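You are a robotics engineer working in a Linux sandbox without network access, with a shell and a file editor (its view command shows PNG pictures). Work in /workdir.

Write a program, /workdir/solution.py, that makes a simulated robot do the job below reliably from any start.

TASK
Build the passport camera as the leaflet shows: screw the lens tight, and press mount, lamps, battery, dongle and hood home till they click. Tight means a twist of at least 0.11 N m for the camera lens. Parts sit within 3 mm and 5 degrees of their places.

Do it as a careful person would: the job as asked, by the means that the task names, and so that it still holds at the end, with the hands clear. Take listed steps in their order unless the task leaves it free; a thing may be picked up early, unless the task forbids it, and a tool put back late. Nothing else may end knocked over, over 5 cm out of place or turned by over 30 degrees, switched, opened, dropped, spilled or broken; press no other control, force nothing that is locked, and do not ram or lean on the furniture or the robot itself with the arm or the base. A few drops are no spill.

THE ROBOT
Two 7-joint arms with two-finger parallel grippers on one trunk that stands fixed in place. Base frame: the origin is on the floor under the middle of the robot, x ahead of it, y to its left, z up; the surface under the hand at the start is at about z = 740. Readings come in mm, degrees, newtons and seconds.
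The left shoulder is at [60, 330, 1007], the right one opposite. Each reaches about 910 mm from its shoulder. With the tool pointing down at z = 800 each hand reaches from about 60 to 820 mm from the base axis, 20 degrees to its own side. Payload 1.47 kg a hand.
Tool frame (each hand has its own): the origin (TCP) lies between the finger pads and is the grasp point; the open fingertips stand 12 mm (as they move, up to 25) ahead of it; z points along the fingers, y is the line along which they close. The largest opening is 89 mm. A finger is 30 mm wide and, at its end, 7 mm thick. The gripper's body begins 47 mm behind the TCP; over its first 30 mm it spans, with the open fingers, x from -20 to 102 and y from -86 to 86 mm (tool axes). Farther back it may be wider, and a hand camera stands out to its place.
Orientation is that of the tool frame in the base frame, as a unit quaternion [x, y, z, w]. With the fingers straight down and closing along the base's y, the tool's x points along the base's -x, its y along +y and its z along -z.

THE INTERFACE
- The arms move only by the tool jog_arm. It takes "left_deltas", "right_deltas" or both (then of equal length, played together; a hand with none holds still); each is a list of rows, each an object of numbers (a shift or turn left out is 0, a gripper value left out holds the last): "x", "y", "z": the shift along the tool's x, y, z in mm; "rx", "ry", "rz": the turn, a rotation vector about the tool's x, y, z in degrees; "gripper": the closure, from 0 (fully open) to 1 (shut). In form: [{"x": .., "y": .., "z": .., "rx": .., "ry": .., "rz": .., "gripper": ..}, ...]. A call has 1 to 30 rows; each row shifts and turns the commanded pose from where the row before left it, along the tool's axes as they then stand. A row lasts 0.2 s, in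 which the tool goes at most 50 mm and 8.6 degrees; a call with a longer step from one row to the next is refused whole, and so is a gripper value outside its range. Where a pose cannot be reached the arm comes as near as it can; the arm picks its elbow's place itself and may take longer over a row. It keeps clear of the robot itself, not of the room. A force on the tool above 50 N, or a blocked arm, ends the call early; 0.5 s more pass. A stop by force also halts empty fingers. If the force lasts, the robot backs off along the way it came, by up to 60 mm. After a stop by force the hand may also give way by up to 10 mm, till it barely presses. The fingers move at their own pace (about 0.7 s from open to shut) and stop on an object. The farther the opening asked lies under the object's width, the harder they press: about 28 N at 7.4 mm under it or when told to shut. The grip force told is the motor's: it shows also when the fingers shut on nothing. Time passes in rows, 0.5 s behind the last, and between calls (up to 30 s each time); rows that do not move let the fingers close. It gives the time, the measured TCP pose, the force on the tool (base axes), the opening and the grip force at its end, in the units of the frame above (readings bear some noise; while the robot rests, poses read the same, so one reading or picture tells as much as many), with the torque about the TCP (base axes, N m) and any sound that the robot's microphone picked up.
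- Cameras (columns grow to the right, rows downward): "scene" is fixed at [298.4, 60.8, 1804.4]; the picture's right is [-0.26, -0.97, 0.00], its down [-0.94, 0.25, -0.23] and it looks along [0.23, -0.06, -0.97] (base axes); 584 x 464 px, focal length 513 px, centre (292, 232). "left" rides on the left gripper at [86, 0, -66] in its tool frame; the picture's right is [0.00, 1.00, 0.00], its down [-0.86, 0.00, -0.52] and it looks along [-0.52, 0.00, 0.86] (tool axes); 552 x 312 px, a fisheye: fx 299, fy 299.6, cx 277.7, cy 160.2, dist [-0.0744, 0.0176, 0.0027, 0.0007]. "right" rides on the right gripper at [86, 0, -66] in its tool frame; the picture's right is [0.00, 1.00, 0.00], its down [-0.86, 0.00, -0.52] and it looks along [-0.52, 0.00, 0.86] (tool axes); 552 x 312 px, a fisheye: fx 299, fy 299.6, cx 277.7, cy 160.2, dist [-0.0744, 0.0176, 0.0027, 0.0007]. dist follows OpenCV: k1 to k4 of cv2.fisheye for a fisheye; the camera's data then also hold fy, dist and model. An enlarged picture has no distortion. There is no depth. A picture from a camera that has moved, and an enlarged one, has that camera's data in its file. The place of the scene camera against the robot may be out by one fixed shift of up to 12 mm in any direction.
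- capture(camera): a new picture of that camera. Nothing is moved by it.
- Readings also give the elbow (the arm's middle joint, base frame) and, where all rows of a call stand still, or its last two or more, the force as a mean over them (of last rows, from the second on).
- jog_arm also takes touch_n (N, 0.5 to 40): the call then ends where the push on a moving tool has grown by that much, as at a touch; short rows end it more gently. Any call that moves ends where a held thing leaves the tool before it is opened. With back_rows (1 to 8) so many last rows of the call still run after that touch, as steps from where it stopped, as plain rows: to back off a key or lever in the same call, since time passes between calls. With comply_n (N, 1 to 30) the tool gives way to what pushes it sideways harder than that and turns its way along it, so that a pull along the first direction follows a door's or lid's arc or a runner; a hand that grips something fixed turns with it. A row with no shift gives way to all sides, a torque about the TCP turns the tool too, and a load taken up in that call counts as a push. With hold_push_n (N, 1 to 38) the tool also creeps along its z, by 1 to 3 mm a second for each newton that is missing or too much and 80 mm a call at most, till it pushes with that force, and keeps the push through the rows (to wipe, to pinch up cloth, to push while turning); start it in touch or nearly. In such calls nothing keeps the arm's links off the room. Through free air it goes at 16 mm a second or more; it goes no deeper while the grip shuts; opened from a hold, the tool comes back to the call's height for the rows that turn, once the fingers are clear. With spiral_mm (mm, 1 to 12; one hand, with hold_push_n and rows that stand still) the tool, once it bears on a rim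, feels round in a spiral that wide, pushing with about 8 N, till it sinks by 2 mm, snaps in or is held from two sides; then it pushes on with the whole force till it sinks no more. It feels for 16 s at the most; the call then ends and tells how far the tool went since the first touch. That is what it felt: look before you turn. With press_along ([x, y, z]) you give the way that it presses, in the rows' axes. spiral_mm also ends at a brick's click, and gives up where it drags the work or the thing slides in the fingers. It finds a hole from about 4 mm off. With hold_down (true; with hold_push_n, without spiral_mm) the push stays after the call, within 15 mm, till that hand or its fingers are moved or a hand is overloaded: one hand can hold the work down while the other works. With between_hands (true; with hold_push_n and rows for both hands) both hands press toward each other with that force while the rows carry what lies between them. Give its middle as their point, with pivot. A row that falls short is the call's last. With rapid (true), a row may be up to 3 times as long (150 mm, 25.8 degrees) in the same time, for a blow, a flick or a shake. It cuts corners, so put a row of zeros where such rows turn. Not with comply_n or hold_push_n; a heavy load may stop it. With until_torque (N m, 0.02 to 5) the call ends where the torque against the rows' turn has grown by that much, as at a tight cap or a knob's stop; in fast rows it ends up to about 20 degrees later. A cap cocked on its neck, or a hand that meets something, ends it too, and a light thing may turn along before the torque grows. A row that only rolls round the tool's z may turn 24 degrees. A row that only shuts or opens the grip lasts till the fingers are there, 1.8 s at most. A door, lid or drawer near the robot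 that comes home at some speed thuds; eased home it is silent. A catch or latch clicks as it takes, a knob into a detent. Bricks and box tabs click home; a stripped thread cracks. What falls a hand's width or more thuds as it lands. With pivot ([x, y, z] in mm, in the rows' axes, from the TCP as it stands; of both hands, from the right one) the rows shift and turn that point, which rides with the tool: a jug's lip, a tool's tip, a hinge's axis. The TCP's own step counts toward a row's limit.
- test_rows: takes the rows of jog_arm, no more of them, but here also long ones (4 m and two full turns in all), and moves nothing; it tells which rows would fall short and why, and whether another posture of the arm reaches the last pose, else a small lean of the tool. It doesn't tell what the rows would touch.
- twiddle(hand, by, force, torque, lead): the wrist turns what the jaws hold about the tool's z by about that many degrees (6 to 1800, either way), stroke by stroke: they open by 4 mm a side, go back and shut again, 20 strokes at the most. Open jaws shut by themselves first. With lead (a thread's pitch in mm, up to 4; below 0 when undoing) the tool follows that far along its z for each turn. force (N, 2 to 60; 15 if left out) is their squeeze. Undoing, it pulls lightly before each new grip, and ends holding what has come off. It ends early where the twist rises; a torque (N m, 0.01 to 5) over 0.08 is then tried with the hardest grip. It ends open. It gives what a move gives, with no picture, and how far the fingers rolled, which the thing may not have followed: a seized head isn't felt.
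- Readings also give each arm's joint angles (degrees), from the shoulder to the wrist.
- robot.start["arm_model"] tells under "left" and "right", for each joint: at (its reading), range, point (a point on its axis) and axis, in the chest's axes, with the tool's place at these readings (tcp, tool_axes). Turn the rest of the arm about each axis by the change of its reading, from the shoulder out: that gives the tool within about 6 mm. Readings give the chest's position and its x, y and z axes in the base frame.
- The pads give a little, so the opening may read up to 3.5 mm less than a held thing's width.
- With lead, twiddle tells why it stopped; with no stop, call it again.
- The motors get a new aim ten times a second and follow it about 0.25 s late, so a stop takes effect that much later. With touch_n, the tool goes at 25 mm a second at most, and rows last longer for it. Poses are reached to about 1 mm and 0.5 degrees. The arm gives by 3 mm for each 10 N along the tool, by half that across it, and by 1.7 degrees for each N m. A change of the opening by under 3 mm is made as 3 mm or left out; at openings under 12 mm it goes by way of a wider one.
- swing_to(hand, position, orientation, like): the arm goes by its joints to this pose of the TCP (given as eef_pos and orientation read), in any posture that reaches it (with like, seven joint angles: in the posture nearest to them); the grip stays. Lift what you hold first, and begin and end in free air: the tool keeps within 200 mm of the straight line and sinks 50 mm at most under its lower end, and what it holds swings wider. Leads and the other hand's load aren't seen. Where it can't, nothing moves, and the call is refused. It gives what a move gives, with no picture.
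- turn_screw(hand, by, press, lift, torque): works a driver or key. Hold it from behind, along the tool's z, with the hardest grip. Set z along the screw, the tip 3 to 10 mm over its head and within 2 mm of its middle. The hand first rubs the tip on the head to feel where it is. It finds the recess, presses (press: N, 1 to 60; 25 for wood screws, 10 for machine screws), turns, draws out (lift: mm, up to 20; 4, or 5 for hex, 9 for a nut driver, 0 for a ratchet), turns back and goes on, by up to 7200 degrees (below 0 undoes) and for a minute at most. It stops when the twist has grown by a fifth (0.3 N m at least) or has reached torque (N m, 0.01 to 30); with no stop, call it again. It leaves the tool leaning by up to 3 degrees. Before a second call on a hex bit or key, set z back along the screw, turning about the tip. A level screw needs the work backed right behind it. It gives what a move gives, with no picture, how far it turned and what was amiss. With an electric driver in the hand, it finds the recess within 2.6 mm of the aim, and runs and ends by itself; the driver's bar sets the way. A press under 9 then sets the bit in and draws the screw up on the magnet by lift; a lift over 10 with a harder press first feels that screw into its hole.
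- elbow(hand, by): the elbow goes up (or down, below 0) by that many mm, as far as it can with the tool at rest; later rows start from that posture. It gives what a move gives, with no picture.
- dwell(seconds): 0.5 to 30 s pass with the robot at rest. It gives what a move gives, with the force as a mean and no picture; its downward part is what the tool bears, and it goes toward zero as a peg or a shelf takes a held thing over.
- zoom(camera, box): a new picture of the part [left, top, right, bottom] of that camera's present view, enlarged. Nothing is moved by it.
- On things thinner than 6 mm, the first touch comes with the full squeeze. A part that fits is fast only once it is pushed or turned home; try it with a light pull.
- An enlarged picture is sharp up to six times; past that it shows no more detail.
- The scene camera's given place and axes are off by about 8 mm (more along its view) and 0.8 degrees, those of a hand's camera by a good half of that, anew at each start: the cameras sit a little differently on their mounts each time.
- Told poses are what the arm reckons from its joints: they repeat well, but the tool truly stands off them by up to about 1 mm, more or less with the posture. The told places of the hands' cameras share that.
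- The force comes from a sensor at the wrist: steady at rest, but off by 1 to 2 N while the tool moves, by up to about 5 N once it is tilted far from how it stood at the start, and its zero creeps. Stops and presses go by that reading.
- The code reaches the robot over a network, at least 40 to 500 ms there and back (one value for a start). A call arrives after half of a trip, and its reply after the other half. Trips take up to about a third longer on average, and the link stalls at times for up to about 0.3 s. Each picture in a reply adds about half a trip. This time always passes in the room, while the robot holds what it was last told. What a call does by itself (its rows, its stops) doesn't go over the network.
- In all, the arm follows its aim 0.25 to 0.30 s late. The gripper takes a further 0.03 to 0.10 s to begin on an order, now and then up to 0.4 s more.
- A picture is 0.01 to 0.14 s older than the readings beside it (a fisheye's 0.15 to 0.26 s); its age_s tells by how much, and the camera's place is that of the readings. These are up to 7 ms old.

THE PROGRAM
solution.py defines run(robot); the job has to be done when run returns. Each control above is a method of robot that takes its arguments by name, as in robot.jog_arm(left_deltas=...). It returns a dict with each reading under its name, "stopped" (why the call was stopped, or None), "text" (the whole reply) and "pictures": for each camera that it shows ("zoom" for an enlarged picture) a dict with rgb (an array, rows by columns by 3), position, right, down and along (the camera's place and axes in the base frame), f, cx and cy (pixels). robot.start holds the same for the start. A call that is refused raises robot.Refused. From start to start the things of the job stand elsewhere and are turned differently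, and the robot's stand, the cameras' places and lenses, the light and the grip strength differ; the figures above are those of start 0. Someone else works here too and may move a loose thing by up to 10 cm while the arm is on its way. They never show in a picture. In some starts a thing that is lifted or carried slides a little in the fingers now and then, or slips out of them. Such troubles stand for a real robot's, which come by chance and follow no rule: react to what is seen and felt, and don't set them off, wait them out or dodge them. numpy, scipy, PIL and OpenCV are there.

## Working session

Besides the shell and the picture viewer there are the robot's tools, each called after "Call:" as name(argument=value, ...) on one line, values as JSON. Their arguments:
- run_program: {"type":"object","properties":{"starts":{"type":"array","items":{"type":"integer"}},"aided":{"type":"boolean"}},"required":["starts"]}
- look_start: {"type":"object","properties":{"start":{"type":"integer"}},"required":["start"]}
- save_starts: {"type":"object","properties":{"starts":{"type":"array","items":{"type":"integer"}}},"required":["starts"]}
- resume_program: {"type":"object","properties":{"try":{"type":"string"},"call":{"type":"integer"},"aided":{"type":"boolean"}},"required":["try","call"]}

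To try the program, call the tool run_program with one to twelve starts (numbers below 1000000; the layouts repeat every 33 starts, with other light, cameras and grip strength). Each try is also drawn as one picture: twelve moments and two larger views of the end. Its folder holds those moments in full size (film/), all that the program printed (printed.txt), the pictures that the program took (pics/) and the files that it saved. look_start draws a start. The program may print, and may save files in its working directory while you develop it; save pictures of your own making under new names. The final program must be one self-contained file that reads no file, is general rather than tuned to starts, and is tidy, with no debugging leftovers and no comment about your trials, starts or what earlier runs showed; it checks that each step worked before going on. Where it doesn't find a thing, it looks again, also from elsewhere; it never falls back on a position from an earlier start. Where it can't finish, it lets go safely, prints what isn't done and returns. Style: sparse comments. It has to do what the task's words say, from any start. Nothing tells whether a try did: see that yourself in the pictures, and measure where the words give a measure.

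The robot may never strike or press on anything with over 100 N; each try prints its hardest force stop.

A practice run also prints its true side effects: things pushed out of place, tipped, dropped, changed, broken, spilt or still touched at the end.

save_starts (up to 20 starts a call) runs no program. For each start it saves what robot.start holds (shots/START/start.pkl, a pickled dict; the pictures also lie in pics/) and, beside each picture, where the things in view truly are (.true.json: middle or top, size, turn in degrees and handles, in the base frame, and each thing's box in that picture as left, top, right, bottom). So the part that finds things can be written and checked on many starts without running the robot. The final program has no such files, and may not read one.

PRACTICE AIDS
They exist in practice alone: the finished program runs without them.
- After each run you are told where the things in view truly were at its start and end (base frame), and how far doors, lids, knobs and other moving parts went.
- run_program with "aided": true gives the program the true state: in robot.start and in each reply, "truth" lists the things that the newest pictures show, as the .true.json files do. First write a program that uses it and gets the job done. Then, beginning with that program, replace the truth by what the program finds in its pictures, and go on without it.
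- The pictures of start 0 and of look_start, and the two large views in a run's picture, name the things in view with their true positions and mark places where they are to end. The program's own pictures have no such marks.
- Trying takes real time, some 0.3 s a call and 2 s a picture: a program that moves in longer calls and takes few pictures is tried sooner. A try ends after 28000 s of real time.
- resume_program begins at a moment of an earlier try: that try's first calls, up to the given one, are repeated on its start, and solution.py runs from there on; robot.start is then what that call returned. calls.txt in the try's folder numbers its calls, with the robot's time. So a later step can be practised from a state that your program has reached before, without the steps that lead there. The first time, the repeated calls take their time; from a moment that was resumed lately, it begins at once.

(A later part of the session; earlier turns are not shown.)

```bash
cd /workdir; cat src/p1* src/p4*
```

```text
"""Builds the passport camera: finds each part with the hand cameras, plans a grip that
reaches both the part and its seat, aims by sight and presses or screws the part home."""
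import re
from collections import Counter, namedtuple
from contextlib import suppress
from copy import copy
from functools import lru_cache
from itertools import product

import cv2
import numpy as np
from scipy.spatial.transform import Rotation

TABLE = 740.0
UP = np.array([0.0, 0.0, 1.0])
FLAT = 1 - UP
HANDS = ("left", "right")
SIDE = {"left": 1, "right": -1}
OPEN = 88.8


class Setback(Exception):
    """A step did not work; the part has to be found and taken anew."""


class Shortfall(Setback):
    """A hand did not get where it was sent."""


def rot(x=0.0, y=0.0, z=0.0):
    return Rotation.from_rotvec([x, y, z], degrees=True).as_matrix()


def rotvec(R):
    return Rotation.from_matrix(R).as_rotvec(degrees=True)


def norm(v):
    return np.linalg.norm(v, axis=-1)


def wrap(angle):
    return (angle + 180) % 360 - 180


def bearing(v):
    return np.degrees(np.arctan2(v[1], v[0]))


class Pose(namedtuple("Pose", "p R")):
    def __matmul__(self, other):
        return Pose(self.p + self.R @ other.p, self.R @ other.R)

    def __call__(self, points):
        return np.asarray(points, float) @ self.R.T + self.p

    def inv(self):
        return Pose(-self.R.T @ self.p, self.R.T)

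    def moved(self, shift):
        return Pose(self.p + shift, self.R)

    def turned(self, R):
        return Pose(self.p, R @ self.R)


def at(x, y, z, yaw=0.0):
    return Pose(np.array([x, y, z], float), rot(z=yaw))


def pointing(yaw, pitch=0.0):
    """Tool axes: fingers down, camera toward yaw, fingers swung toward the camera by pitch."""
    (cy, cp), (sy, sp) = np.cos(np.radians([yaw, pitch])), np.sin(np.radians([yaw, pitch]))
    return np.array([[cy * cp, sy, cy * sp], [sy * cp, -cy, sy * sp], [sp, 0, -cp]])


def yaw_pitch(R):
    return bearing(R[:, 1]) + 90, np.degrees(np.arctan2(R[2, 0], -R[2, 2]))


def tip(width):
    """How far the fingertips stand ahead of the TCP."""
    return np.sqrt(56 ** 2 - (width / 2 - 8.5) ** 2) - 30.8


# ---------------------------------------------------------------- the table and what is on it

class Thing:
    def __init__(self, kind, pose, score=1.0):
        self.kind, self.pose, self.score = kind, pose, score

    @property
    def middle(self):
        return self.pose([0, 0, PARTS[self.kind].middle])

    @property
    def bottom(self):
        return self.pose(POINTS[self.kind])[:, 2].min()

    @property
    def leaning(self):
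        """Whether it rests on none of its faces."""
        up = self.pose.R[2]
        if is_round(self.kind):
            tilt = np.degrees(np.arccos(np.clip(up[2], -1, 1)))
            return all(abs(tilt - rest) > 4.5 for rest, _ in PARTS[self.kind].rests)
        return np.abs(up).max() < np.cos(np.radians(4.5))

    @property
    def plain(self):
        """Whether it was seen so clearly that no second look is needed."""
        return self.score > 1.1 and not (toppled(self.kind, self.pose.R) or self.leaning)

    def pieces(self):
        return [(look, self.pose(points)) for look, points in SHAPES[self.kind]]

    def alike(self, things, distance):
        return [t for t in things if t.kind == self.kind and norm((t.middle - self.middle) * FLAT) < distance]


def is_round(kind):
    return len(PARTS[kind].widths) == 1


def toppled(kind, R):
    """By how many quarter turns the part with these axes is off the way that it usually rests."""
    return round(abs(R[2, 2] - rot(*PARTS[kind].rests[0])[2, 2]))


def distinct(things, count=8):
    """The best scored of the things, one of each pose."""
    kept = []
    for thing in sorted(things, key=lambda t: -t.score):
        axis = 2 * is_round(thing.kind)
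        if all(norm(thing.middle - t.middle) + 20 * norm(thing.pose.R[:, axis:] - t.pose.R[:, axis:]).max() > 3
               for t in kept):
            kept.append(thing)
    return kept[:count]


def standing(kind, R, point, level):
    """The pose in which the part, turned by R, has its grip point over this point and rests at this level."""
    x, y, _ = point - R[:, 2] * PARTS[kind].middle
    return Pose(np.array([x, y, level - (POINTS[kind] @ R[2]).min()]), R)


def resting(kind, rest, point, level, step):
    R = rot(*rest)
    upright = abs(R[2, 2]) > 0.9
    span = 360 if not upright else step if is_round(kind) else 180
    return [standing(kind, rot(z=yaw) @ R, point, level) for yaw in range(0, span, step)]


def footprints(pieces):
    """Upright rounded boxes round the pieces: x, y, cos, sin, half sizes, radius, top."""
    boxes = []
    for _, points in pieces:
        if np.ptp(points[:, 2]) > 0.5:
            flat = np.float32(points[:, :2])
            (x, y), (a, b), turn = cv2.minAreaRect(flat)
            r = min(a, b) / 2 if cv2.contourArea(cv2.convexHull(flat)) < 0.82 * a * b else 0
            boxes.append([x, y, np.cos(np.radians(turn)), np.sin(np.radians(turn)),
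                          a / 2 - r, b / 2 - r, r, points[:, 2].max()])
    return np.reshape(boxes, (-1, 8))


def gaps(points, boxes):
    """Distance from each point to each box."""
    x, y, c, s, hx, hy, r, top = boxes.T
    dx, dy = points[:, :1] - x, points[:, 1:2] - y
    u, v = np.abs(dx * c + dy * s) - hx, np.abs(dy * c - dx * s) - hy
    flat = np.hypot(np.maximum(u, 0), np.maximum(v, 0)) + np.minimum(np.maximum(u, v), 0) - r
    up = points[:, 2:3] - top
    return np.hypot(np.maximum(flat, 0), np.maximum(up, 0)) + np.minimum(np.maximum(flat, up), 0)


def plan_grid(height):
    x, y = np.meshgrid(1039 - 2.0 * np.arange(400), 619 - 2.0 * np.arange(620), indexing="ij")
    return np.stack([x, y, np.full_like(x, height)], -1)


def shown(view, points, known=()):
    """Where the points lie in the picture, and which of them show there."""
    u = view.project(points)
    column, row = np.moveaxis(np.clip(np.rint(u), 0, view.size - 1).astype(int), -1, 0)
    hidden = cv2.dilate(view.paint([*view.front, *known], tuple(view.size)), np.ones((5, 5)))
    return u, (row, column), view.inside(u, 2) & (hidden[row, column] == 0)


def plan_view(views, height):
    """The views merged into one from straight above, true at this height."""
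    grid = plan_grid(height)
    rgb, best = np.tile(np.float32(TABLE_GREEN), (*grid.shape[:2], 1)), np.full(grid.shape[:2], np.inf)
    for view in views:
        u, _, seen = shown(view, grid)
        distance = norm(grid - view.camera.p)
        take = seen & (distance < best)
        rgb[take], best[take] = view.sample(u)[take], distance[take]
    return View(dict(rgb=rgb / 2, position=[640, 0, height + 1e5], right=[0, -1, 0], down=[-1, 0, 0],
                     along=[0, 0, -1], f=5e4, cx=310, cy=200), gain=2)


class World:
    def __init__(self):
        self.housing = None
        self.leaflet = []
        self.seated = []
        self.loose = []
        self.letdowns = []
        self.clutter = np.zeros((0, 8))

    def assembly(self, housing=None):
        housing = housing or self.housing
        return [Thing("housing", housing)] + [Thing(kind, housing @ at(*place)) for kind, place in self.seated]

    def pieces(self, things):
        return [piece for thing in things for piece in thing.pieces()]

    def scenery(self):
        return self.pieces(self.assembly()) + self.leaflet

    def obstacles(self, without=None):
        things = [t for t in self.assembly() + self.loose if t is not without]
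        return np.vstack([footprints(self.pieces(things) + self.leaflet), self.clutter])

    def steps_left(self):
        steps = [[item for item in step if item not in self.seated] for step in STEPS]
        return [step for step in steps if step]

    def next_seats(self, kind):
        return [self.housing @ at(*place) for step in self.steps_left()[:1] for other, place in step if other == kind]

    def level(self, point):
        x, y, _ = self.housing.inv()(point)
        return TABLE + 26 if abs(x) < 115 and abs(y) < 77.5 else TABLE

    def levels(self, thing):
        """The heights at which the thing may rest about where it was seen."""
        boxes = footprints(self.pieces(self.assembly()))
        under = gaps(thing.middle[None] * FLAT, boxes)[0] < 0.4 * min(PARTS[thing.kind].widths)
        rails = [TABLE + RAILS] * (thing.kind == "board")
        seats = [round(seat.p[2]) for seat in self.next_seats(thing.kind) if norm((seat.p - thing.middle) * FLAT) < 15]
        return sorted({*map(self.level, thing.middle + ring(25, 0, n=8)), *np.rint(boxes[under, 7]), *rails, *seats})

    def refined(self, views, kind, pose, free):
        """The pose fitted to the pictures, flat on its face unless it is free to lean; and the share of edges found."""
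        scene = dict(behind=self.pieces(self.assembly()), before=views[0].front, more_views=views[1:])
        turning = 0 if is_round(kind) and abs(pose.R[2, 2]) > 0.99 else 6
        spread = np.array([3, 3, 4, 12, 12, turning] if free else [2, 2, 0.3, 0, 0, turning])
        pose, _ = fit_pose(views[0], kind, pose, spread, 5 if free else 2.5, **scene)
        pose = by_pin_holes(views[0], kind, pose) if kind in ("board", "mount") else pose
        return fit_pose(views[0], kind, pose, 0.6 * spread, 1.5, **scene)

    def rated(self, view, former, poses, slide, free=False):
        """The best of these poses in the picture, scored by its colours, its edges and the way that it lay before."""
        kind = former.kind
        pose, colours = match(view, kind, poses, slide, self.scenery())
        pose, share = self.refined([view], kind, pose, free)
        girth = cv2.arcLength(cv2.convexHull(np.float32(view.project(pose(POINTS[kind])))), True)
        coverage = min(len(outline(view, SHAPES[kind], pose, before=view.front)[0]) * EDGE_STEP / (0.7 * girth), 1)
        thing = Thing(kind, pose)
        agreement = pose.R[:, 2] @ former.pose.R[:, 2] - 1
        odds = 0.04 * agreement - 0.08 * bool(toppled(kind, pose.R)) - 0.12 * thing.leaning
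        thing.score = share * coverage + colours / 2 + odds
        return thing

    def guesses(self, view, thing):
        """The ways in which the thing may lie, by one picture from close by; the best first."""
        kind, found = thing.kind, []
        for rest in PARTS[kind].rests:
            if not any(guess.plain for guess in found):
                for level in self.levels(thing):
                    poses = resting(kind, rest, thing.middle, level, 6)
                    found += [self.rated(view, thing, poses[i:i + 4], 22) for i in range(0, len(poses), 4)]
        if kind == "dongle":
            best = distinct(found)[0].pose
            found += [self.rated(view, thing, [pose], 2) for pose in (thing.pose, best @ Pose(53.5 * UP, rot(x=180)))]
        found = distinct(found)
        props = gaps(found[0].pose(POINTS[kind][::4]) * FLAT, self.obstacles(thing))
        if not found[0].plain and props.min() < 22:
            tilts = [rot(*axis) for angle in (15, 35) for axis in ring(angle, 0, n=8)]
            seeds = [[t.pose] for t in found]
            seeds += [[standing(kind, R @ t.pose.R, t.middle, t.bottom) for R in tilts] for t in found]
            found += [guess for guess in (self.rated(view, thing, poses, 22, True) for poses in seeds) if guess.leaning]
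        return distinct(found)

    def settle(self, thing, views, guesses):
        """Gives the thing the guessed pose that agrees best with all the pictures."""
        poses = [self.refined(views, thing.kind, guess.pose, guess.leaning)[0] for guess in guesses]
        scores = [np.mean([self.rated(view, thing, [pose], 3).score for view in views]) for pose in poses]
        if max(scores) < 0.47:
            raise Setback(f"the {thing.kind} is not where it was")
        thing.pose = poses[np.argmax(scores)]
        spots = self.clutter[:, :3] * FLAT
        self.clutter = self.clutter[gaps(spots, footprints(thing.pieces())).min(1) > 9]

    def find_housing(self, views):
        poses = [at(600, 0, TABLE, yaw) for yaw in range(0, 360, 4)]
        guesses = [match(plan_view(views, TABLE + 28), "housing", poses, 300)[0], self.housing]
        fits = [fit_pose(view, "housing", pose, [4, 4, 0, 0, 0, 2], 6,
                         before=self.pieces(self.assembly(pose)[1:]) + view.front)
                for pose in guesses if pose for view in views if shown(view, pose(ring(70, 26)))[2].mean() > 0.6]
        pose, share = max(fits, key=lambda fit: fit[1], default=(None, 0))
        if share < 0.55:
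            raise Setback("the housing is not in sight")
        self.housing = pose

    def find_seat(self, view, place, base, cover=()):
        """Finds the housing anew from close by; gives the pose of a place on it, in line with the base part."""
        cover = [*view.front, *cover]
        housing, share = refit(view, "housing", self.housing, [3, 3, 0.7, 0, 0, 1],
                               before=self.pieces(self.assembly()[1:]) + cover)
        if share < 0.35:
            raise Setback("the housing is not where it was")
        self.housing = housing.moved((TABLE - housing.p[2]) * UP)
        seat, assembly = housing @ at(*place), self.assembly(housing)
        for rank, thing in enumerate(assembly[1:], 1):
            if thing.kind == base:
                pose, share = fit_pose(view, base, thing.pose, [1, 1, 2 if base == "lens" else 0.2, 0, 0, 0.5], 1.5,
                                       behind=self.pieces(assembly[:rank]),
                                       before=self.pieces(assembly[rank + 1:]) + cover)
                if share > 0.4:
                    seat = seat.moved((pose.p - thing.pose.p) * FLAT)
        return seat

    def find_leaflet(self, views):
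        """Its foot is the long straight border with paper behind it and none before it."""
        plan = plan_view(views, TABLE)
        housing = plan.paint(Thing("housing", self.housing).pieces(), tuple(plan.size))
        housing = cv2.dilate(housing, np.ones((5, 5))) > 0
        paper = np.float32(plan.colours(1)["white"] * ~housing)
        bare = np.float32(np.maximum(plan.colours(1)["table"], housing))
        grid = np.moveaxis(np.mgrid[-180:130:2, -560:560:4, 0:1][..., 0], 0, -1)
        best = (0.3, None)
        for yaw in np.arange(-30, 30.1, 1.0):
            frame = at(800, 0, TABLE, yaw)
            u = np.float32(plan.project(frame(grid)))
            behind, before = (cv2.blur(cv2.remap(m, u, None, cv2.INTER_LINEAR), (1, 5)) for m in (paper, bare))
            _, score, _, (j, i) = cv2.minMaxLoc(cv2.blur(behind[6:] * before[:-6], (85, 1)))
            if score > best[0]:
                best = (score, (frame, grid[i + 3, 0, 0], j, 1 - before[min(i + 8, len(grid) - 1)]))
        if best[1] is None:
            if self.leaflet:
                return
            raise Setback("the leaflet is not in sight")
        frame, foot, j, covered = best[1]
        right, left = (grid[0, j + s * np.cumsum(covered[j::s][:75] - 0.6).argmax(), 1] for s in (-1, 1))
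        half = max(left - right, 380) / 2 + 8
        frame = frame @ at(foot, (left + right) / 2, 0)
        self.leaflet = [solid("paper", frame(slab(95 - z / 4, half, z - 20, 95 + z / 4 - 10)),
                              frame(slab(95 - z / 4, half, z, 95 + z / 4 - 10))) for z in range(20, 300, 20)]

    def sightings(self, view, kind):
        """Blobs of the part's colour in one view that its shape fits."""
        part, known = PARTS[kind], self.scenery()
        colours = LOOKS[part.colour][0] + {"filter": ("teal",), "battery": ("yellow",)}.get(kind, ())
        free = telling(known + view.front, colours)[view.paint(known + view.front, tuple(view.size))]
        free = cv2.erode(np.uint8(free), np.ones((3, 3)))
        blur = 0.3 * min(part.widths) * view.shot["f"] / (view.camera.p[2] - TABLE)
        evidence = np.float32(sum(view.colours(1)[c] for c in colours) * free)
        _, patches, extents, _ = cv2.connectedComponentsWithStats(np.uint8(evidence > 0.5))
        blobs = cv2.GaussianBlur(evidence, (0, 0), blur)
        peaks = (blobs == cv2.dilate(blobs, np.ones((2 * int(2 * blur) + 1,) * 2))) & (blobs > 0.25)
        for row, column in np.argwhere(peaks):
            pixel = np.array([column, row])
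            point = slide_to(view, np.append(view.camera.p[:2], TABLE + 10), pixel)
            level = self.level(point) + RAILS * (kind == "board")
            point = slide_to(view, point + UP * (level - TABLE), pixel)
            if 280 < point[0] < 990 and abs(point[1]) < 620 and view.inside(pixel, 2 * blur):
                pose, score = max((match(view, kind, resting(kind, rest, point, level, 30), 14, known)
                                   for rest in part.rests[:None if self.seated else 1]),
                                  key=lambda m: m[1] - 0.25 * bool(toppled(kind, m[0].R)))
                patch = patches[row, column]
                longest = 2.2 * max(part.widths) * view.px_per_mm(point) * (1 + (kind == "dongle"))
                sprawling = patch and extents[patch, 2:4].max() > longest
                aside = norm((point - view.camera.p)[:2]) / 2000
                yield Thing(kind, pose, score - 0.5 * sprawling - aside)

    def doubt(self, thing):
        """What speaks against a sighting: pods look like any glint, and some places have let the hand down."""
        letdowns = len(thing.alike(self.letdowns, 25))
        return 0.5 * (thing.kind == "pod") + 0.25 * (letdowns + bool(toppled(thing.kind, thing.pose.R)))

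    def find_parts(self, views):
        wanted = [kind for step in self.steps_left() for kind, _ in step]
        seen = [thing for kind in set(wanted) for view in views for thing in self.sightings(view, kind)]
        seen += [Thing("hood", *match(view, "hood", [seat], 10)) for seat in self.next_seats("hood")
                 for view in views if shown(view, seat(POINTS["hood"]))[2].all()]
        votes = [sum(max(other.score + 0.1, 0) for other in thing.alike(seen, 15) if other is not thing)
                 for thing in seen]
        for thing, vote in zip(seen, votes):
            thing.score += 0.3 * min(vote, 1.2)
        self.loose = []
        for thing in sorted(seen, key=lambda t: self.doubt(t) - t.score):
            apart = all(norm((thing.middle - t.middle)[:2]) > 0.42 * (max(PARTS[t.kind].widths) + 22)
                        for t in self.loose)
            if apart and thing.score > -0.1 and thing.kind in wanted:
                wanted.remove(thing.kind)
                self.loose.append(thing)

    def find_clutter(self, views):
        grid = plan_grid(TABLE + 5)[30:-20, 10:-10]
        known = self.pieces(self.assembly() + self.loose) + self.leaflet
        bare, covered = np.zeros((2, *grid.shape[:2]))
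        for view in views:
            _, pixels, seen = shown(view, grid, known)
            weight = seen / norm(grid - view.camera.p) ** 6
            table = view.colours(1)["table"][pixels]
            bare, covered = bare + weight * table, covered + weight * (1 - table)
        covered = cv2.morphologyEx(np.uint8(covered > 1.5 * bare), cv2.MORPH_OPEN, np.ones((2, 2)))
        spots = grid[::3, ::3][covered[::3, ::3] > 0]
        spots = spots[gaps(spots * [1, 1, 0], footprints(known)).min(1) > 7]
        boards = [t.middle for t in self.loose if t.kind == "board"]
        tops = [TABLE + (RAILS - 0.5 if any(norm(board - spot) < 150 for board in boards) else 15) for spot in spots]
        self.clutter = np.reshape([[x, y, 1, 0, 0, 0, 4, top] for (x, y, _), top in zip(spots, tops)], (-1, 8))

    def update(self, views):
        self.find_housing(views)
        self.find_leaflet(views)
        self.find_parts(views)
        self.find_clutter(views)


def squared(kind, R, way):
    """The part's axes R, turned so that the side that faces most nearly this way faces it squarely."""
    side = way @ R
    side = R @ (side * (FLAT if is_round(kind) and abs(side[2]) < 0.7 else np.abs(side) == np.abs(side).max()))
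    side /= norm(side)
    return rot(*np.degrees(np.cross(side, way)) / np.sinc(np.arccos(min(side @ way, 1)) / np.pi)) @ R


def centred(grip, thing):
    """The thing's pose in the tool once the fingers have squared it and brought it between them."""
    hold, middle = grip.inv() @ thing.pose, PARTS[thing.kind].middle
    R = squared(thing.kind, hold.R, np.array([0.0, 1.0, 0.0]))
    return Pose(hold([0, 0, middle]) * [1, 0, 1] - R[:, 2] * middle, R)
```

```bash
cd /workdir; cat src/p6*; sed -n 1,158p src/p2*
```

```text
# ---------------------------------------------------------------- one arm

POSTURE = [5.0, -10.0, 0.0, 120.0, 0.0, 60.0, 5.0]


class Arm:
    def __init__(self, robot, hand, sounds):
        self.robot, self.hand, self.sounds = robot, hand, sounds
        self.shoulder = np.array([60.0, 330.0 * SIDE[hand], 1007.0])
        self.mount = self.offset = self.gain = self.wide = self.held = None
        self.failed = []
        self.call("dwell", seconds=0.5)
        self.aim, self.readings = self.pose, 1

    def call(self, name, **arguments):
        try:
            reply = getattr(self.robot, name)(**arguments)
        except self.robot.Refused as refusal:
            raise Setback(f"{name} was refused: {refusal}") from None
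        if f"{self.hand}_eef_pos" in reply:
            self.pose = Pose(np.array(reply[f"{self.hand}_eef_pos"], float),
                             Rotation.from_quat(reply[f"{self.hand}_orientation"]).as_matrix())
            self.width = reply[f"{self.hand}_width"]
            self.joints = np.array(reply[f"{self.hand}_joint angles"])
            self.force = np.array(reply[f"{self.hand}_ft_force"])
        self.sounds.update(re.findall("snap|click|pop", "".join(re.findall("heard:.*", reply["text"]))))
        if self.held and "held thing left the tool" in (reply["stopped"] or ""):
            self.held, self.aim, self.readings = None, self.pose, 0
            raise Setback("the part slipped out of the fingers")
        return reply

    @property
    def clicks(self):
        """How many parts have clicked home and not popped out again."""
        return self.sounds["snap"] + self.sounds["click"] - self.sounds["pop"]

    @property
    def wrist_flipped(self):
        return abs(self.joints[4]) > 90 and self.joints[5] < 10

    @property
    def contorted(self):
        """Whether the arm has drifted into a mirrored posture, where joints soon run out."""
        return abs(self.joints[2]) > 75 or self.wrist_flipped

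    def reluctance(self, pose):
        """A cost for turning the hand far, and for poses like those that failed."""
        again = sum(norm(pose.p - other.p) < 30 and abs(pose.R[:, 1] @ other.R[:, 1]) > 0.95 for other in self.failed)
        return abs(twist(self, pose) - twist(self, self.aim)) / 250 + norm(pose.p - self.aim.p) / 500 + 3 * again

    def jog(self, rows, **options):
        return self.call("jog_arm", **{f"{self.hand}_deltas": rows}, **options)

    def follow(self, poses, opening=None, **options):
        """Runs through the poses; returns why it stopped early, if it did."""
        rows = []
        for a, b in zip([self.aim, *poses], poses):
            step = a.inv() @ b
            rows.append(dict(zip(("x", "y", "z", "rx", "ry", "rz"), map(float, [*step.p, *rotvec(step.R)]))))
        rows.append({})
        if opening is not None:
            rows[0]["gripper"] = float(1 - opening / OPEN)
        for first in range(0, len(rows), 30):
            stopped = self.jog(rows[first:first + 30], **options)["stopped"]
            if stopped:
                self.aim, self.readings = self.pose, 0
                return stopped
        # The commanded pose is not told: it is reckoned from the rows and from the mean of the readings.
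        self.readings += 1
        goal, share = [self.aim, *poses][-1], 1 / min(self.readings, 8)
        if norm(self.pose.p - goal.p) > 2.5:
            share, self.readings = 1, 0
        self.aim = goal.moved(share * (self.pose.p - goal.p)).turned(rot(*share * rotvec(self.pose.R @ goal.R.T)))
        return None

    def move(self, *corners, opening=None):
        for allowed in (3.5, 3.5, 6):
            poses = [pose for a, b in zip([self.aim, *corners], corners) for pose in sweep(self, a, b)]
            stopped = self.follow(poses, opening)
            goal, corners = corners[-1], corners[-1:]
            miss = norm(self.pose.p - goal.p) + 2 * norm(rotvec(self.pose.R @ goal.R.T))
            if stopped or miss > 25:
                break
            if miss < allowed:
                return
        self.failed.append(goal)
        raise Shortfall(f"the {self.hand} hand did not get there")

    def true_up(self, point):
        """Takes out what is left of a sideways miss."""
        for _ in range(3):
            miss = (point - self.pose.p) * FLAT
            if norm(miss) > 0.5:
                self.follow([self.aim.moved(miss)])

    def rise(self, height):
        while height > 10 and spare_reach(self, self.aim.moved(height * UP)) < 2:
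            height -= 5
        goal = self.aim.moved(height * UP)
        if "left the tool" in (self.follow(sweep(self, self.aim, goal, 20)) or ""):
            self.follow(sweep(self, self.aim, goal, 20))

    def feel(self, goal, step, force=4.0):
        """Goes toward the goal in short rows; true if something was touched."""
        self.zero = self.force
        count = int(np.ceil(norm(goal.p - self.aim.p) / step)) or 1
        turn = rotvec(goal.R @ self.aim.R.T)
        poses = [self.aim.moved(s * (goal.p - self.aim.p)).turned(rot(*s * turn))
                 for s in np.arange(1, count + 1) / count]
        return self.follow(poses, touch_n=force) is not None

    def grip(self, opening):
        self.jog([{"gripper": float(1 - opening / OPEN)}])

    def release(self, gap):
        self.held = None
        self.grip(min(self.width + gap, OPEN))

    def downward(self):
        """The way to press down, leaning toward the shoulder against the arm's give."""
        outward = (self.pose.p - self.shoulder) * FLAT
        return -UP - 0.28 * self.pose.R[2, 2] ** 2 * outward / norm(outward)

    def push(self, force, shifts=np.zeros((5, 3))):
        rows = [dict(zip("xyz", map(float, shift))) for shift in shifts @ self.pose.R]
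        self.jog(rows, hold_push_n=force, press_along=(self.downward() @ self.pose.R).tolist())
        self.aim, self.readings = self.pose, 0

    def push_straight(self, force, anchor=None):
        """Presses down and gives way to what bore sideways, but comes back from a drift off the anchor."""
        shifts, back = np.zeros((5, 3)), 0 if anchor is None else anchor - self.pose.p
        shifts[0] = np.clip((self.force - self.zero) / 4 + back, -2.5, 2.5) * FLAT
        self.push(force, shifts)

    def push_home(self, home, clicks, *forces):
        """Presses ever harder till so many clicks are reached or the fingers slip past home, then eases off."""
        anchor = self.pose.p
        for force in forces:
            if self.clicks < clicks and self.pose.p[2] > min(home.p[2], anchor[2] - 1) - 1.5:
                self.push_straight(force, anchor)
        self.push(2)

    def shove(self):
        """Presses a little harder than a held push can."""
        self.feel(self.aim.moved(50 * self.downward()), 2, 40)
        self.push(2)

    def enclosed(self):
        """Whether the held part, eased off what it rests on, is kept from moving sideways."""
        self.rise(1 + 0.85 * np.clip(self.force[2] - self.zero[2], 2, 5))
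        places = []
        for shift in (4, -8, 4):
            self.jog([{"y": shift}, {}, {}])
            places.append(self.pose.p)
        return norm(places[0] - places[1]) < 3

    def rub(self, radius):
        """Circles out and back under a light push, so that the held part finds its hole."""
        turn = np.arange(28) * np.pi / 4
        reach = radius * np.interp(turn, [0, 5 * np.pi, 6 * np.pi, turn[-1]], [0.3, 1, 1, 0])
        path = reach[:, None] * np.c_[np.cos(turn), np.sin(turn), 0 * turn]
        self.push(4, np.diff(path, axis=0, prepend=0, append=np.zeros((2, 3))))

    def run_in(self, width, degrees):
        """Screws what is between the fingers, under a push that keeps its base seated; true if it ran freely."""
        self.grip(width - 2)
        stopped = self.jog([{"rz": 12, "z": 12 / 360}] * (degrees // 12), hold_push_n=10, until_torque=0.25,
                           press_along=(self.downward() @ self.pose.R).tolist())["stopped"]
        self.grip(width + 12)
        # The push has left the commanded pose about a millimetre deeper for each newton.
        self.aim = self.pose
        self.follow([self.aim.moved(-10 * self.downward())])
        return not stopped

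    def twiddle(self, degrees, torque):
        """Screws with a light grip and rolls the wrist back; true if the torque was met at once."""
        reply = self.call("twiddle", hand=self.hand, by=degrees, force=3, torque=torque, lead=1.0)
        self.aim, self.readings = self.pose, 0
        self.grip(60)
        excess = SIDE[self.hand] * (self.joints[6] - np.clip(self.joints[6], -90, 90))
        if excess:
            self.follow([self.aim @ at(0, 0, 0, turn) for turn in np.linspace(0, excess, 13)[1:]])
        return "torque" in (reply["stopped"] or "") and float(re.search(r"rolled: (\S+)", reply["text"])[1]) < 15

    def swing(self, pose):
        self.call("swing_to", hand=self.hand, position=pose.p.tolist(),
                  orientation=Rotation.from_matrix(pose.R).as_quat().tolist(), like=POSTURE)
        self.aim, self.readings = pose, 8

    def look(self, point=None, radius=None):
        """A picture from the hand's camera, enlarged about a point if one is given."""
        if point is None:
            reply = self.call("capture", camera=self.hand)
        else:
            camera = self.pose @ self.mount @ (self.offset or at(0, 0, 0))
            half = min(self.wide.shot["f"] * radius / norm(point - camera.p), 155)
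            middle = np.clip(self.wide.project(point, camera), 0.6 * half, self.wide.size - 0.6 * half)
            box = np.clip([middle - half, middle + half], 0, self.wide.size)
            reply = self.call("zoom", camera=self.hand, box=[int(v) for v in box.ravel()])
        view = View(next(iter(reply["pictures"].values())), self.offset, 1.0 if self.gain is None else self.gain)
        if self.mount is None:
            self.mount, self.wide = self.pose.inv() @ view.told, view
        view.tool = view.told @ self.mount.inv()
        view.front = [(look, view.tool(points)) for look, points in finger_shape(self.width)]
        return view

    def calibrate(self):
        self.call("dwell", seconds=1)
        self.mount = None
        self.look()
        views = [self.look(self.pose([0, 50 * s, 0]), 25) for s in (1, -1)]
        widths = [self.width] * 2
        self.grip(22)
        self.call("dwell", seconds=0.5)
        views.append(self.look(self.pose([0, 0, 8]), 30))
        offset, share = calibrate(views, widths + [self.width])
        self.grip(OPEN)
        if share < 0.3:
            raise Setback(f"the {self.hand} camera does not show the fingers clearly")
        self.offset = offset


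# ---------------------------------------------------------------- shapes

# Red, green, blue and spread of hue of each colour, once the table is balanced to TABLE_GREEN.
TABLE_GREEN = (158, 184, 155)
COLOURS = {
    "table": [(170, 194, 168, 1.2), (157, 183, 154, 1.0), (153, 183, 151, 1.2)],
    "white": [(275, 304, 284, 1.8), (240, 253, 244, 1.4), (215, 227, 201, 1.8)],
    "grey": [(98, 105, 104, 1.3), (67, 78, 72, 1.4)],
    "black": [(38, 45, 38, 2.5), (39, 41, 36, 5.2)],
    "green": [(86, 132, 82, 5.7), (58, 118, 68, 4.2)],
    "blue": [(85, 112, 137, 4.0), (61, 92, 137, 3.7)],
    "navy": [(54, 61, 87, 5.8)],
    "teal": [(102, 173, 151, 10.3)],
    "yellow": [(197, 213, 158, 2.9), (182, 168, 60, 4.4), (149, 154, 76, 5.3)],
    "orange": [(159, 114, 73, 3.8), (161, 95, 50, 5.8)],
    "red": [(162, 58, 46, 8.7), (119, 70, 65, 7.5)],
    "purple": [(123, 99, 159, 3.2), (108, 97, 127, 4.1), (91, 67, 126, 4.9)],
}
# The colours that a face may show, and the shade that its edges are sought by.
LOOKS = {
    "table": (("table",), (150, 175, 147)),
    "white": (("white",), (225, 228, 215)),
    "grey": (("grey",), (95, 100, 100)),
    "black": (("black", "navy"), (30, 32, 29)),
    "green": (("green",), (58, 120, 68)),
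    "blue": (("blue", "navy"), (62, 94, 145)),
    "glass": (("navy", "blue"), (42, 50, 85)),
    "teal": (("teal", "white"), (78, 168, 148)),
    "yellow": (("yellow",), (175, 160, 55)),
    "label": (("yellow", "white"), (215, 200, 80)),
    "orange": (("orange", "red"), (185, 95, 42)),
    "red": (("red",), (175, 48, 38)),
    "purple": (("purple",), (105, 68, 140)),
    "steel": (("white", "grey", "black"), None),
    "chrome": ((), None),
    "hole": ((), (20, 35, 35)),
    "wall": ((), (100, 105, 105)),
    "mirror": ((), (100, 115, 100)),
    "finger": ((), (30, 32, 29)),
    "paper": ((), (100, 115, 100)),
}
MAY_SHOW = {"wall": ("white", "grey", "black"), "mirror": ("white", "grey", "black", "red"), "chrome": ()}


def ring(r, z, x=0.0, y=0.0, n=40):
    a = np.linspace(0, 2 * np.pi, n, endpoint=False)
    return np.c_[x + r * np.cos(a), y + r * np.sin(a), np.full(n, z)]


def slab(hx, hy, z, x=0.0, y=0.0, r=0.0):
    a = np.radians(np.repeat([0, 90, 180, 270], 4) + np.tile([0, 30, 60, 90], 4))
    sx, sy = np.repeat([1, -1, -1, 1], 4), np.repeat([1, 1, -1, -1], 4)
    return np.c_[x + sx * (hx - r) + r * np.cos(a), y + sy * (hy - r) + r * np.sin(a), np.full(16, z)]


def solid(look, *outlines):
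    return look, np.vstack(outlines)


def drum(look, r, z0, z1, x=0.0, y=0.0):
    return solid(look, ring(r, z0, x, y), ring(r, z1, x, y))


def block(look, hx, hy, z0, z1, x=0.0, y=0.0, r=0.0):
    steps = [(r * (1 - np.sin(a)), r * (1 - np.cos(a))) for a in np.radians([0, 30, 60, 90] if r else [0])]
    return solid(look, *[slab(hx - i, hy - i, z, x, y, r - i) for i, d in steps for z in (z0 + d, z1 - d)])


def pin_holes(z):
    return [solid("hole", ring(3.1, z, 19 * s, 19 * s)) for s in (1, -1)]


def lamp(colour):
    body = [ring(r, z) for r, z in ((9.5, 6.1), (9.5, 16), (7.5, 18.5), (3.9, 20), (0.5, 20.5))]
    return [solid("chrome", ring(8.5, 0)), drum("mirror", 9.45, 0.9, 6.1), solid(colour, *body)]


def socket(colour, x, y):
    return [drum("wall" if colour == "white" else "mirror", 13.55, 26, 32, x, y),
            solid(colour, ring(13.55, 32, x, y)), solid("wall", ring(9.7, 32, x, y))]


def recess(x, y, outer, inner, z):
    return [block("wall", *outer, 26, z, x, y), solid("white", slab(*outer, z, x, y)),
            solid("wall", slab(*inner, z, x, y))]


RAILS = 10.0
CENTRE = (-30.0, 0.0)
BAY = (88.0, 30.0)
PORT = (88.0, -45.0)
SOCKETS = [(CENTRE[0] + 60 * np.cos(k * np.pi / 4), 60 * np.sin(k * np.pi / 4)) for k in range(8)]

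# Convex pieces, listed from the bottom up in each thing's own frame.
SHAPES = {
    "housing": [block("grey", 115, 77.5, 0, 26, r=2), solid("mirror", slab(15.5, 5, 26, PORT[0], PORT[1] - 17))]
    + [piece for k, xy in enumerate(SOCKETS) for piece in socket("white" if k % 4 else "red", *xy)]
    + recess(*BAY, (20.6, 29.6), (17.6, 26.6), 33) + [solid("grey", slab(12.5, 21.5, 33, *BAY))]
    + recess(*PORT, (11.45, 7.7), (6.35, 2.6), 35)
    + [drum("mirror", 2.2, 26, 41, CENTRE[0] + s, s) for s in (19, -19)],
    "board": [block("green", 26, 26, 0, 4), *pin_holes(4), drum("green", 8, 4, 11.5),
              solid("white", ring(8, 11.5)), solid("purple", slab(5, 4, 11.5))],
    "mount": [block("blue", 26, 26, 0, 8), *pin_holes(8), drum("blue", 16, 8, 14),
              solid("white", ring(16, 14)), solid("wall", ring(12.45, 14))],
    "filter": [drum("yellow", 12, 0, 10), solid("teal", ring(9.3, 10))],
    "pod": lamp("white"),
    "emitter": lamp("red"),
    "dongle": [block("steel", 6, 2.25, 0, 9.5), block("purple", 9.3, 5.95, 9.5, 44, r=2.8)],
    "battery": [block("black", 17, 26, 0, 21.8, r=3), solid("label", slab(13.6, 18.1, 21.8))],
    "lens": [drum("black", 21, 0, 14), drum("mirror", 21.4, 14, 24), drum("black", 21, 24, 36),
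             drum("black", 17.5, 36, 44), solid("glass", ring(14.4, 44))],
    "hood": [drum("orange", 21.8, 0, 10), solid("orange", ring(21.8, 9), ring(25.95, 12.6), ring(25.95, 24)),
             solid("mirror", ring(23.3, 24))],
}
POINTS = {kind: np.vstack([points for _, points in shape]) for kind, shape in SHAPES.items()}

# colour: what it is found by        widths: across its x and y (one if round)
# middle: height of the grip point   lows: heights of the fingertips over its underside
# rim, catch, drop: how far above home it meets its seat, comes to rest in it, may be let go
# press: opening of the fingertips that press it, and height of the face that they press
# base: what it is aimed at          lean: largest tilt of the tool at the seat
# rests: turns by which it may lie
Part = namedtuple("Part", "colour widths middle lows rim catch drop press base lean rests")
UPRIGHT, LYING, FLIPPED, SIDEWAYS, ON_BEVEL = (0, 0), (90, 0), (180, 0), (0, 90), (142, 0)
PARTS = {
    "board": Part("green", (52, 52), 2, (-2, 1), 15, 2, 4, (22, 4), "housing", 25, [UPRIGHT]),
    "mount": Part("blue", (52, 52), 4, (1.8,), 11, 2, 0, (19, 14), "housing", 25, [UPRIGHT]),
    "filter": Part("yellow", (24,), 5, (3.2,), 6, 2.8, 4.5, (0, 10), "mount", 15, [UPRIGHT, LYING]),
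    "pod": Part("white", (18.9,), 10, (8, 10), 6, 2, 0, (0, 20.5), "housing", 40, [UPRIGHT, LYING, ON_BEVEL]),
    "emitter": Part("red", (18.9,), 10, (8, 10), 6, 2, 0, (0, 20.5), "housing", 40, [UPRIGHT, LYING, ON_BEVEL]),
    "battery": Part("black", (34, 52), 11, (9.5,), 7, 4.2, 0, (0, 21.8), "housing", 32,
                    [UPRIGHT, LYING, SIDEWAYS, FLIPPED]),
    "dongle": Part("purple", (18.6, 12), 32, (1.5,), 9, 4.5, 0, (0, 44), "housing", 58, [LYING, SIDEWAYS, UPRIGHT]),
    "lens": Part("black", (42,), 22, (16,), 5.5, 3, 7, (29, 44), "mount", 0, [UPRIGHT, LYING, FLIPPED]),
    "hood": Part("orange", (51.6,), 18, (10,), 8, 2, 0, (40, 24), "lens", 25, [UPRIGHT, FLIPPED, LYING]),
}
CLICKING = ("mount", "pod", "emitter", "battery", "dongle", "hood")
# The leaflet's steps, with each part's place on the housing.
STEPS = [
    [("board", (*CENTRE, 26))],
    [("mount", (*CENTRE, 30))],
    [("filter", (*CENTRE, 38))],
    [("pod" if k % 4 else "emitter", (*xy, 26)) for k, xy in enumerate(SOCKETS)],
    [("battery", (*BAY, 26))],
    [("dongle", (*PORT, 26))],
    [("lens", (*CENTRE, 38.6))],
    [("hood", (*CENTRE, 75))],
]


def finger_shape(width):
    t = tip(width)
    return [piece for s in (1, -1) for piece in (
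        block("finger", 16.5, 4.5, t - 48, t + 1, y=s * (width / 2 + 4.3)),
        block("finger", 9, 4.5, t - 48, t - 9, y=s * (width / 2 + 11)),
        block("finger", 19, 22, -70, t - 42, y=s * (width / 2 + 22)))]
```

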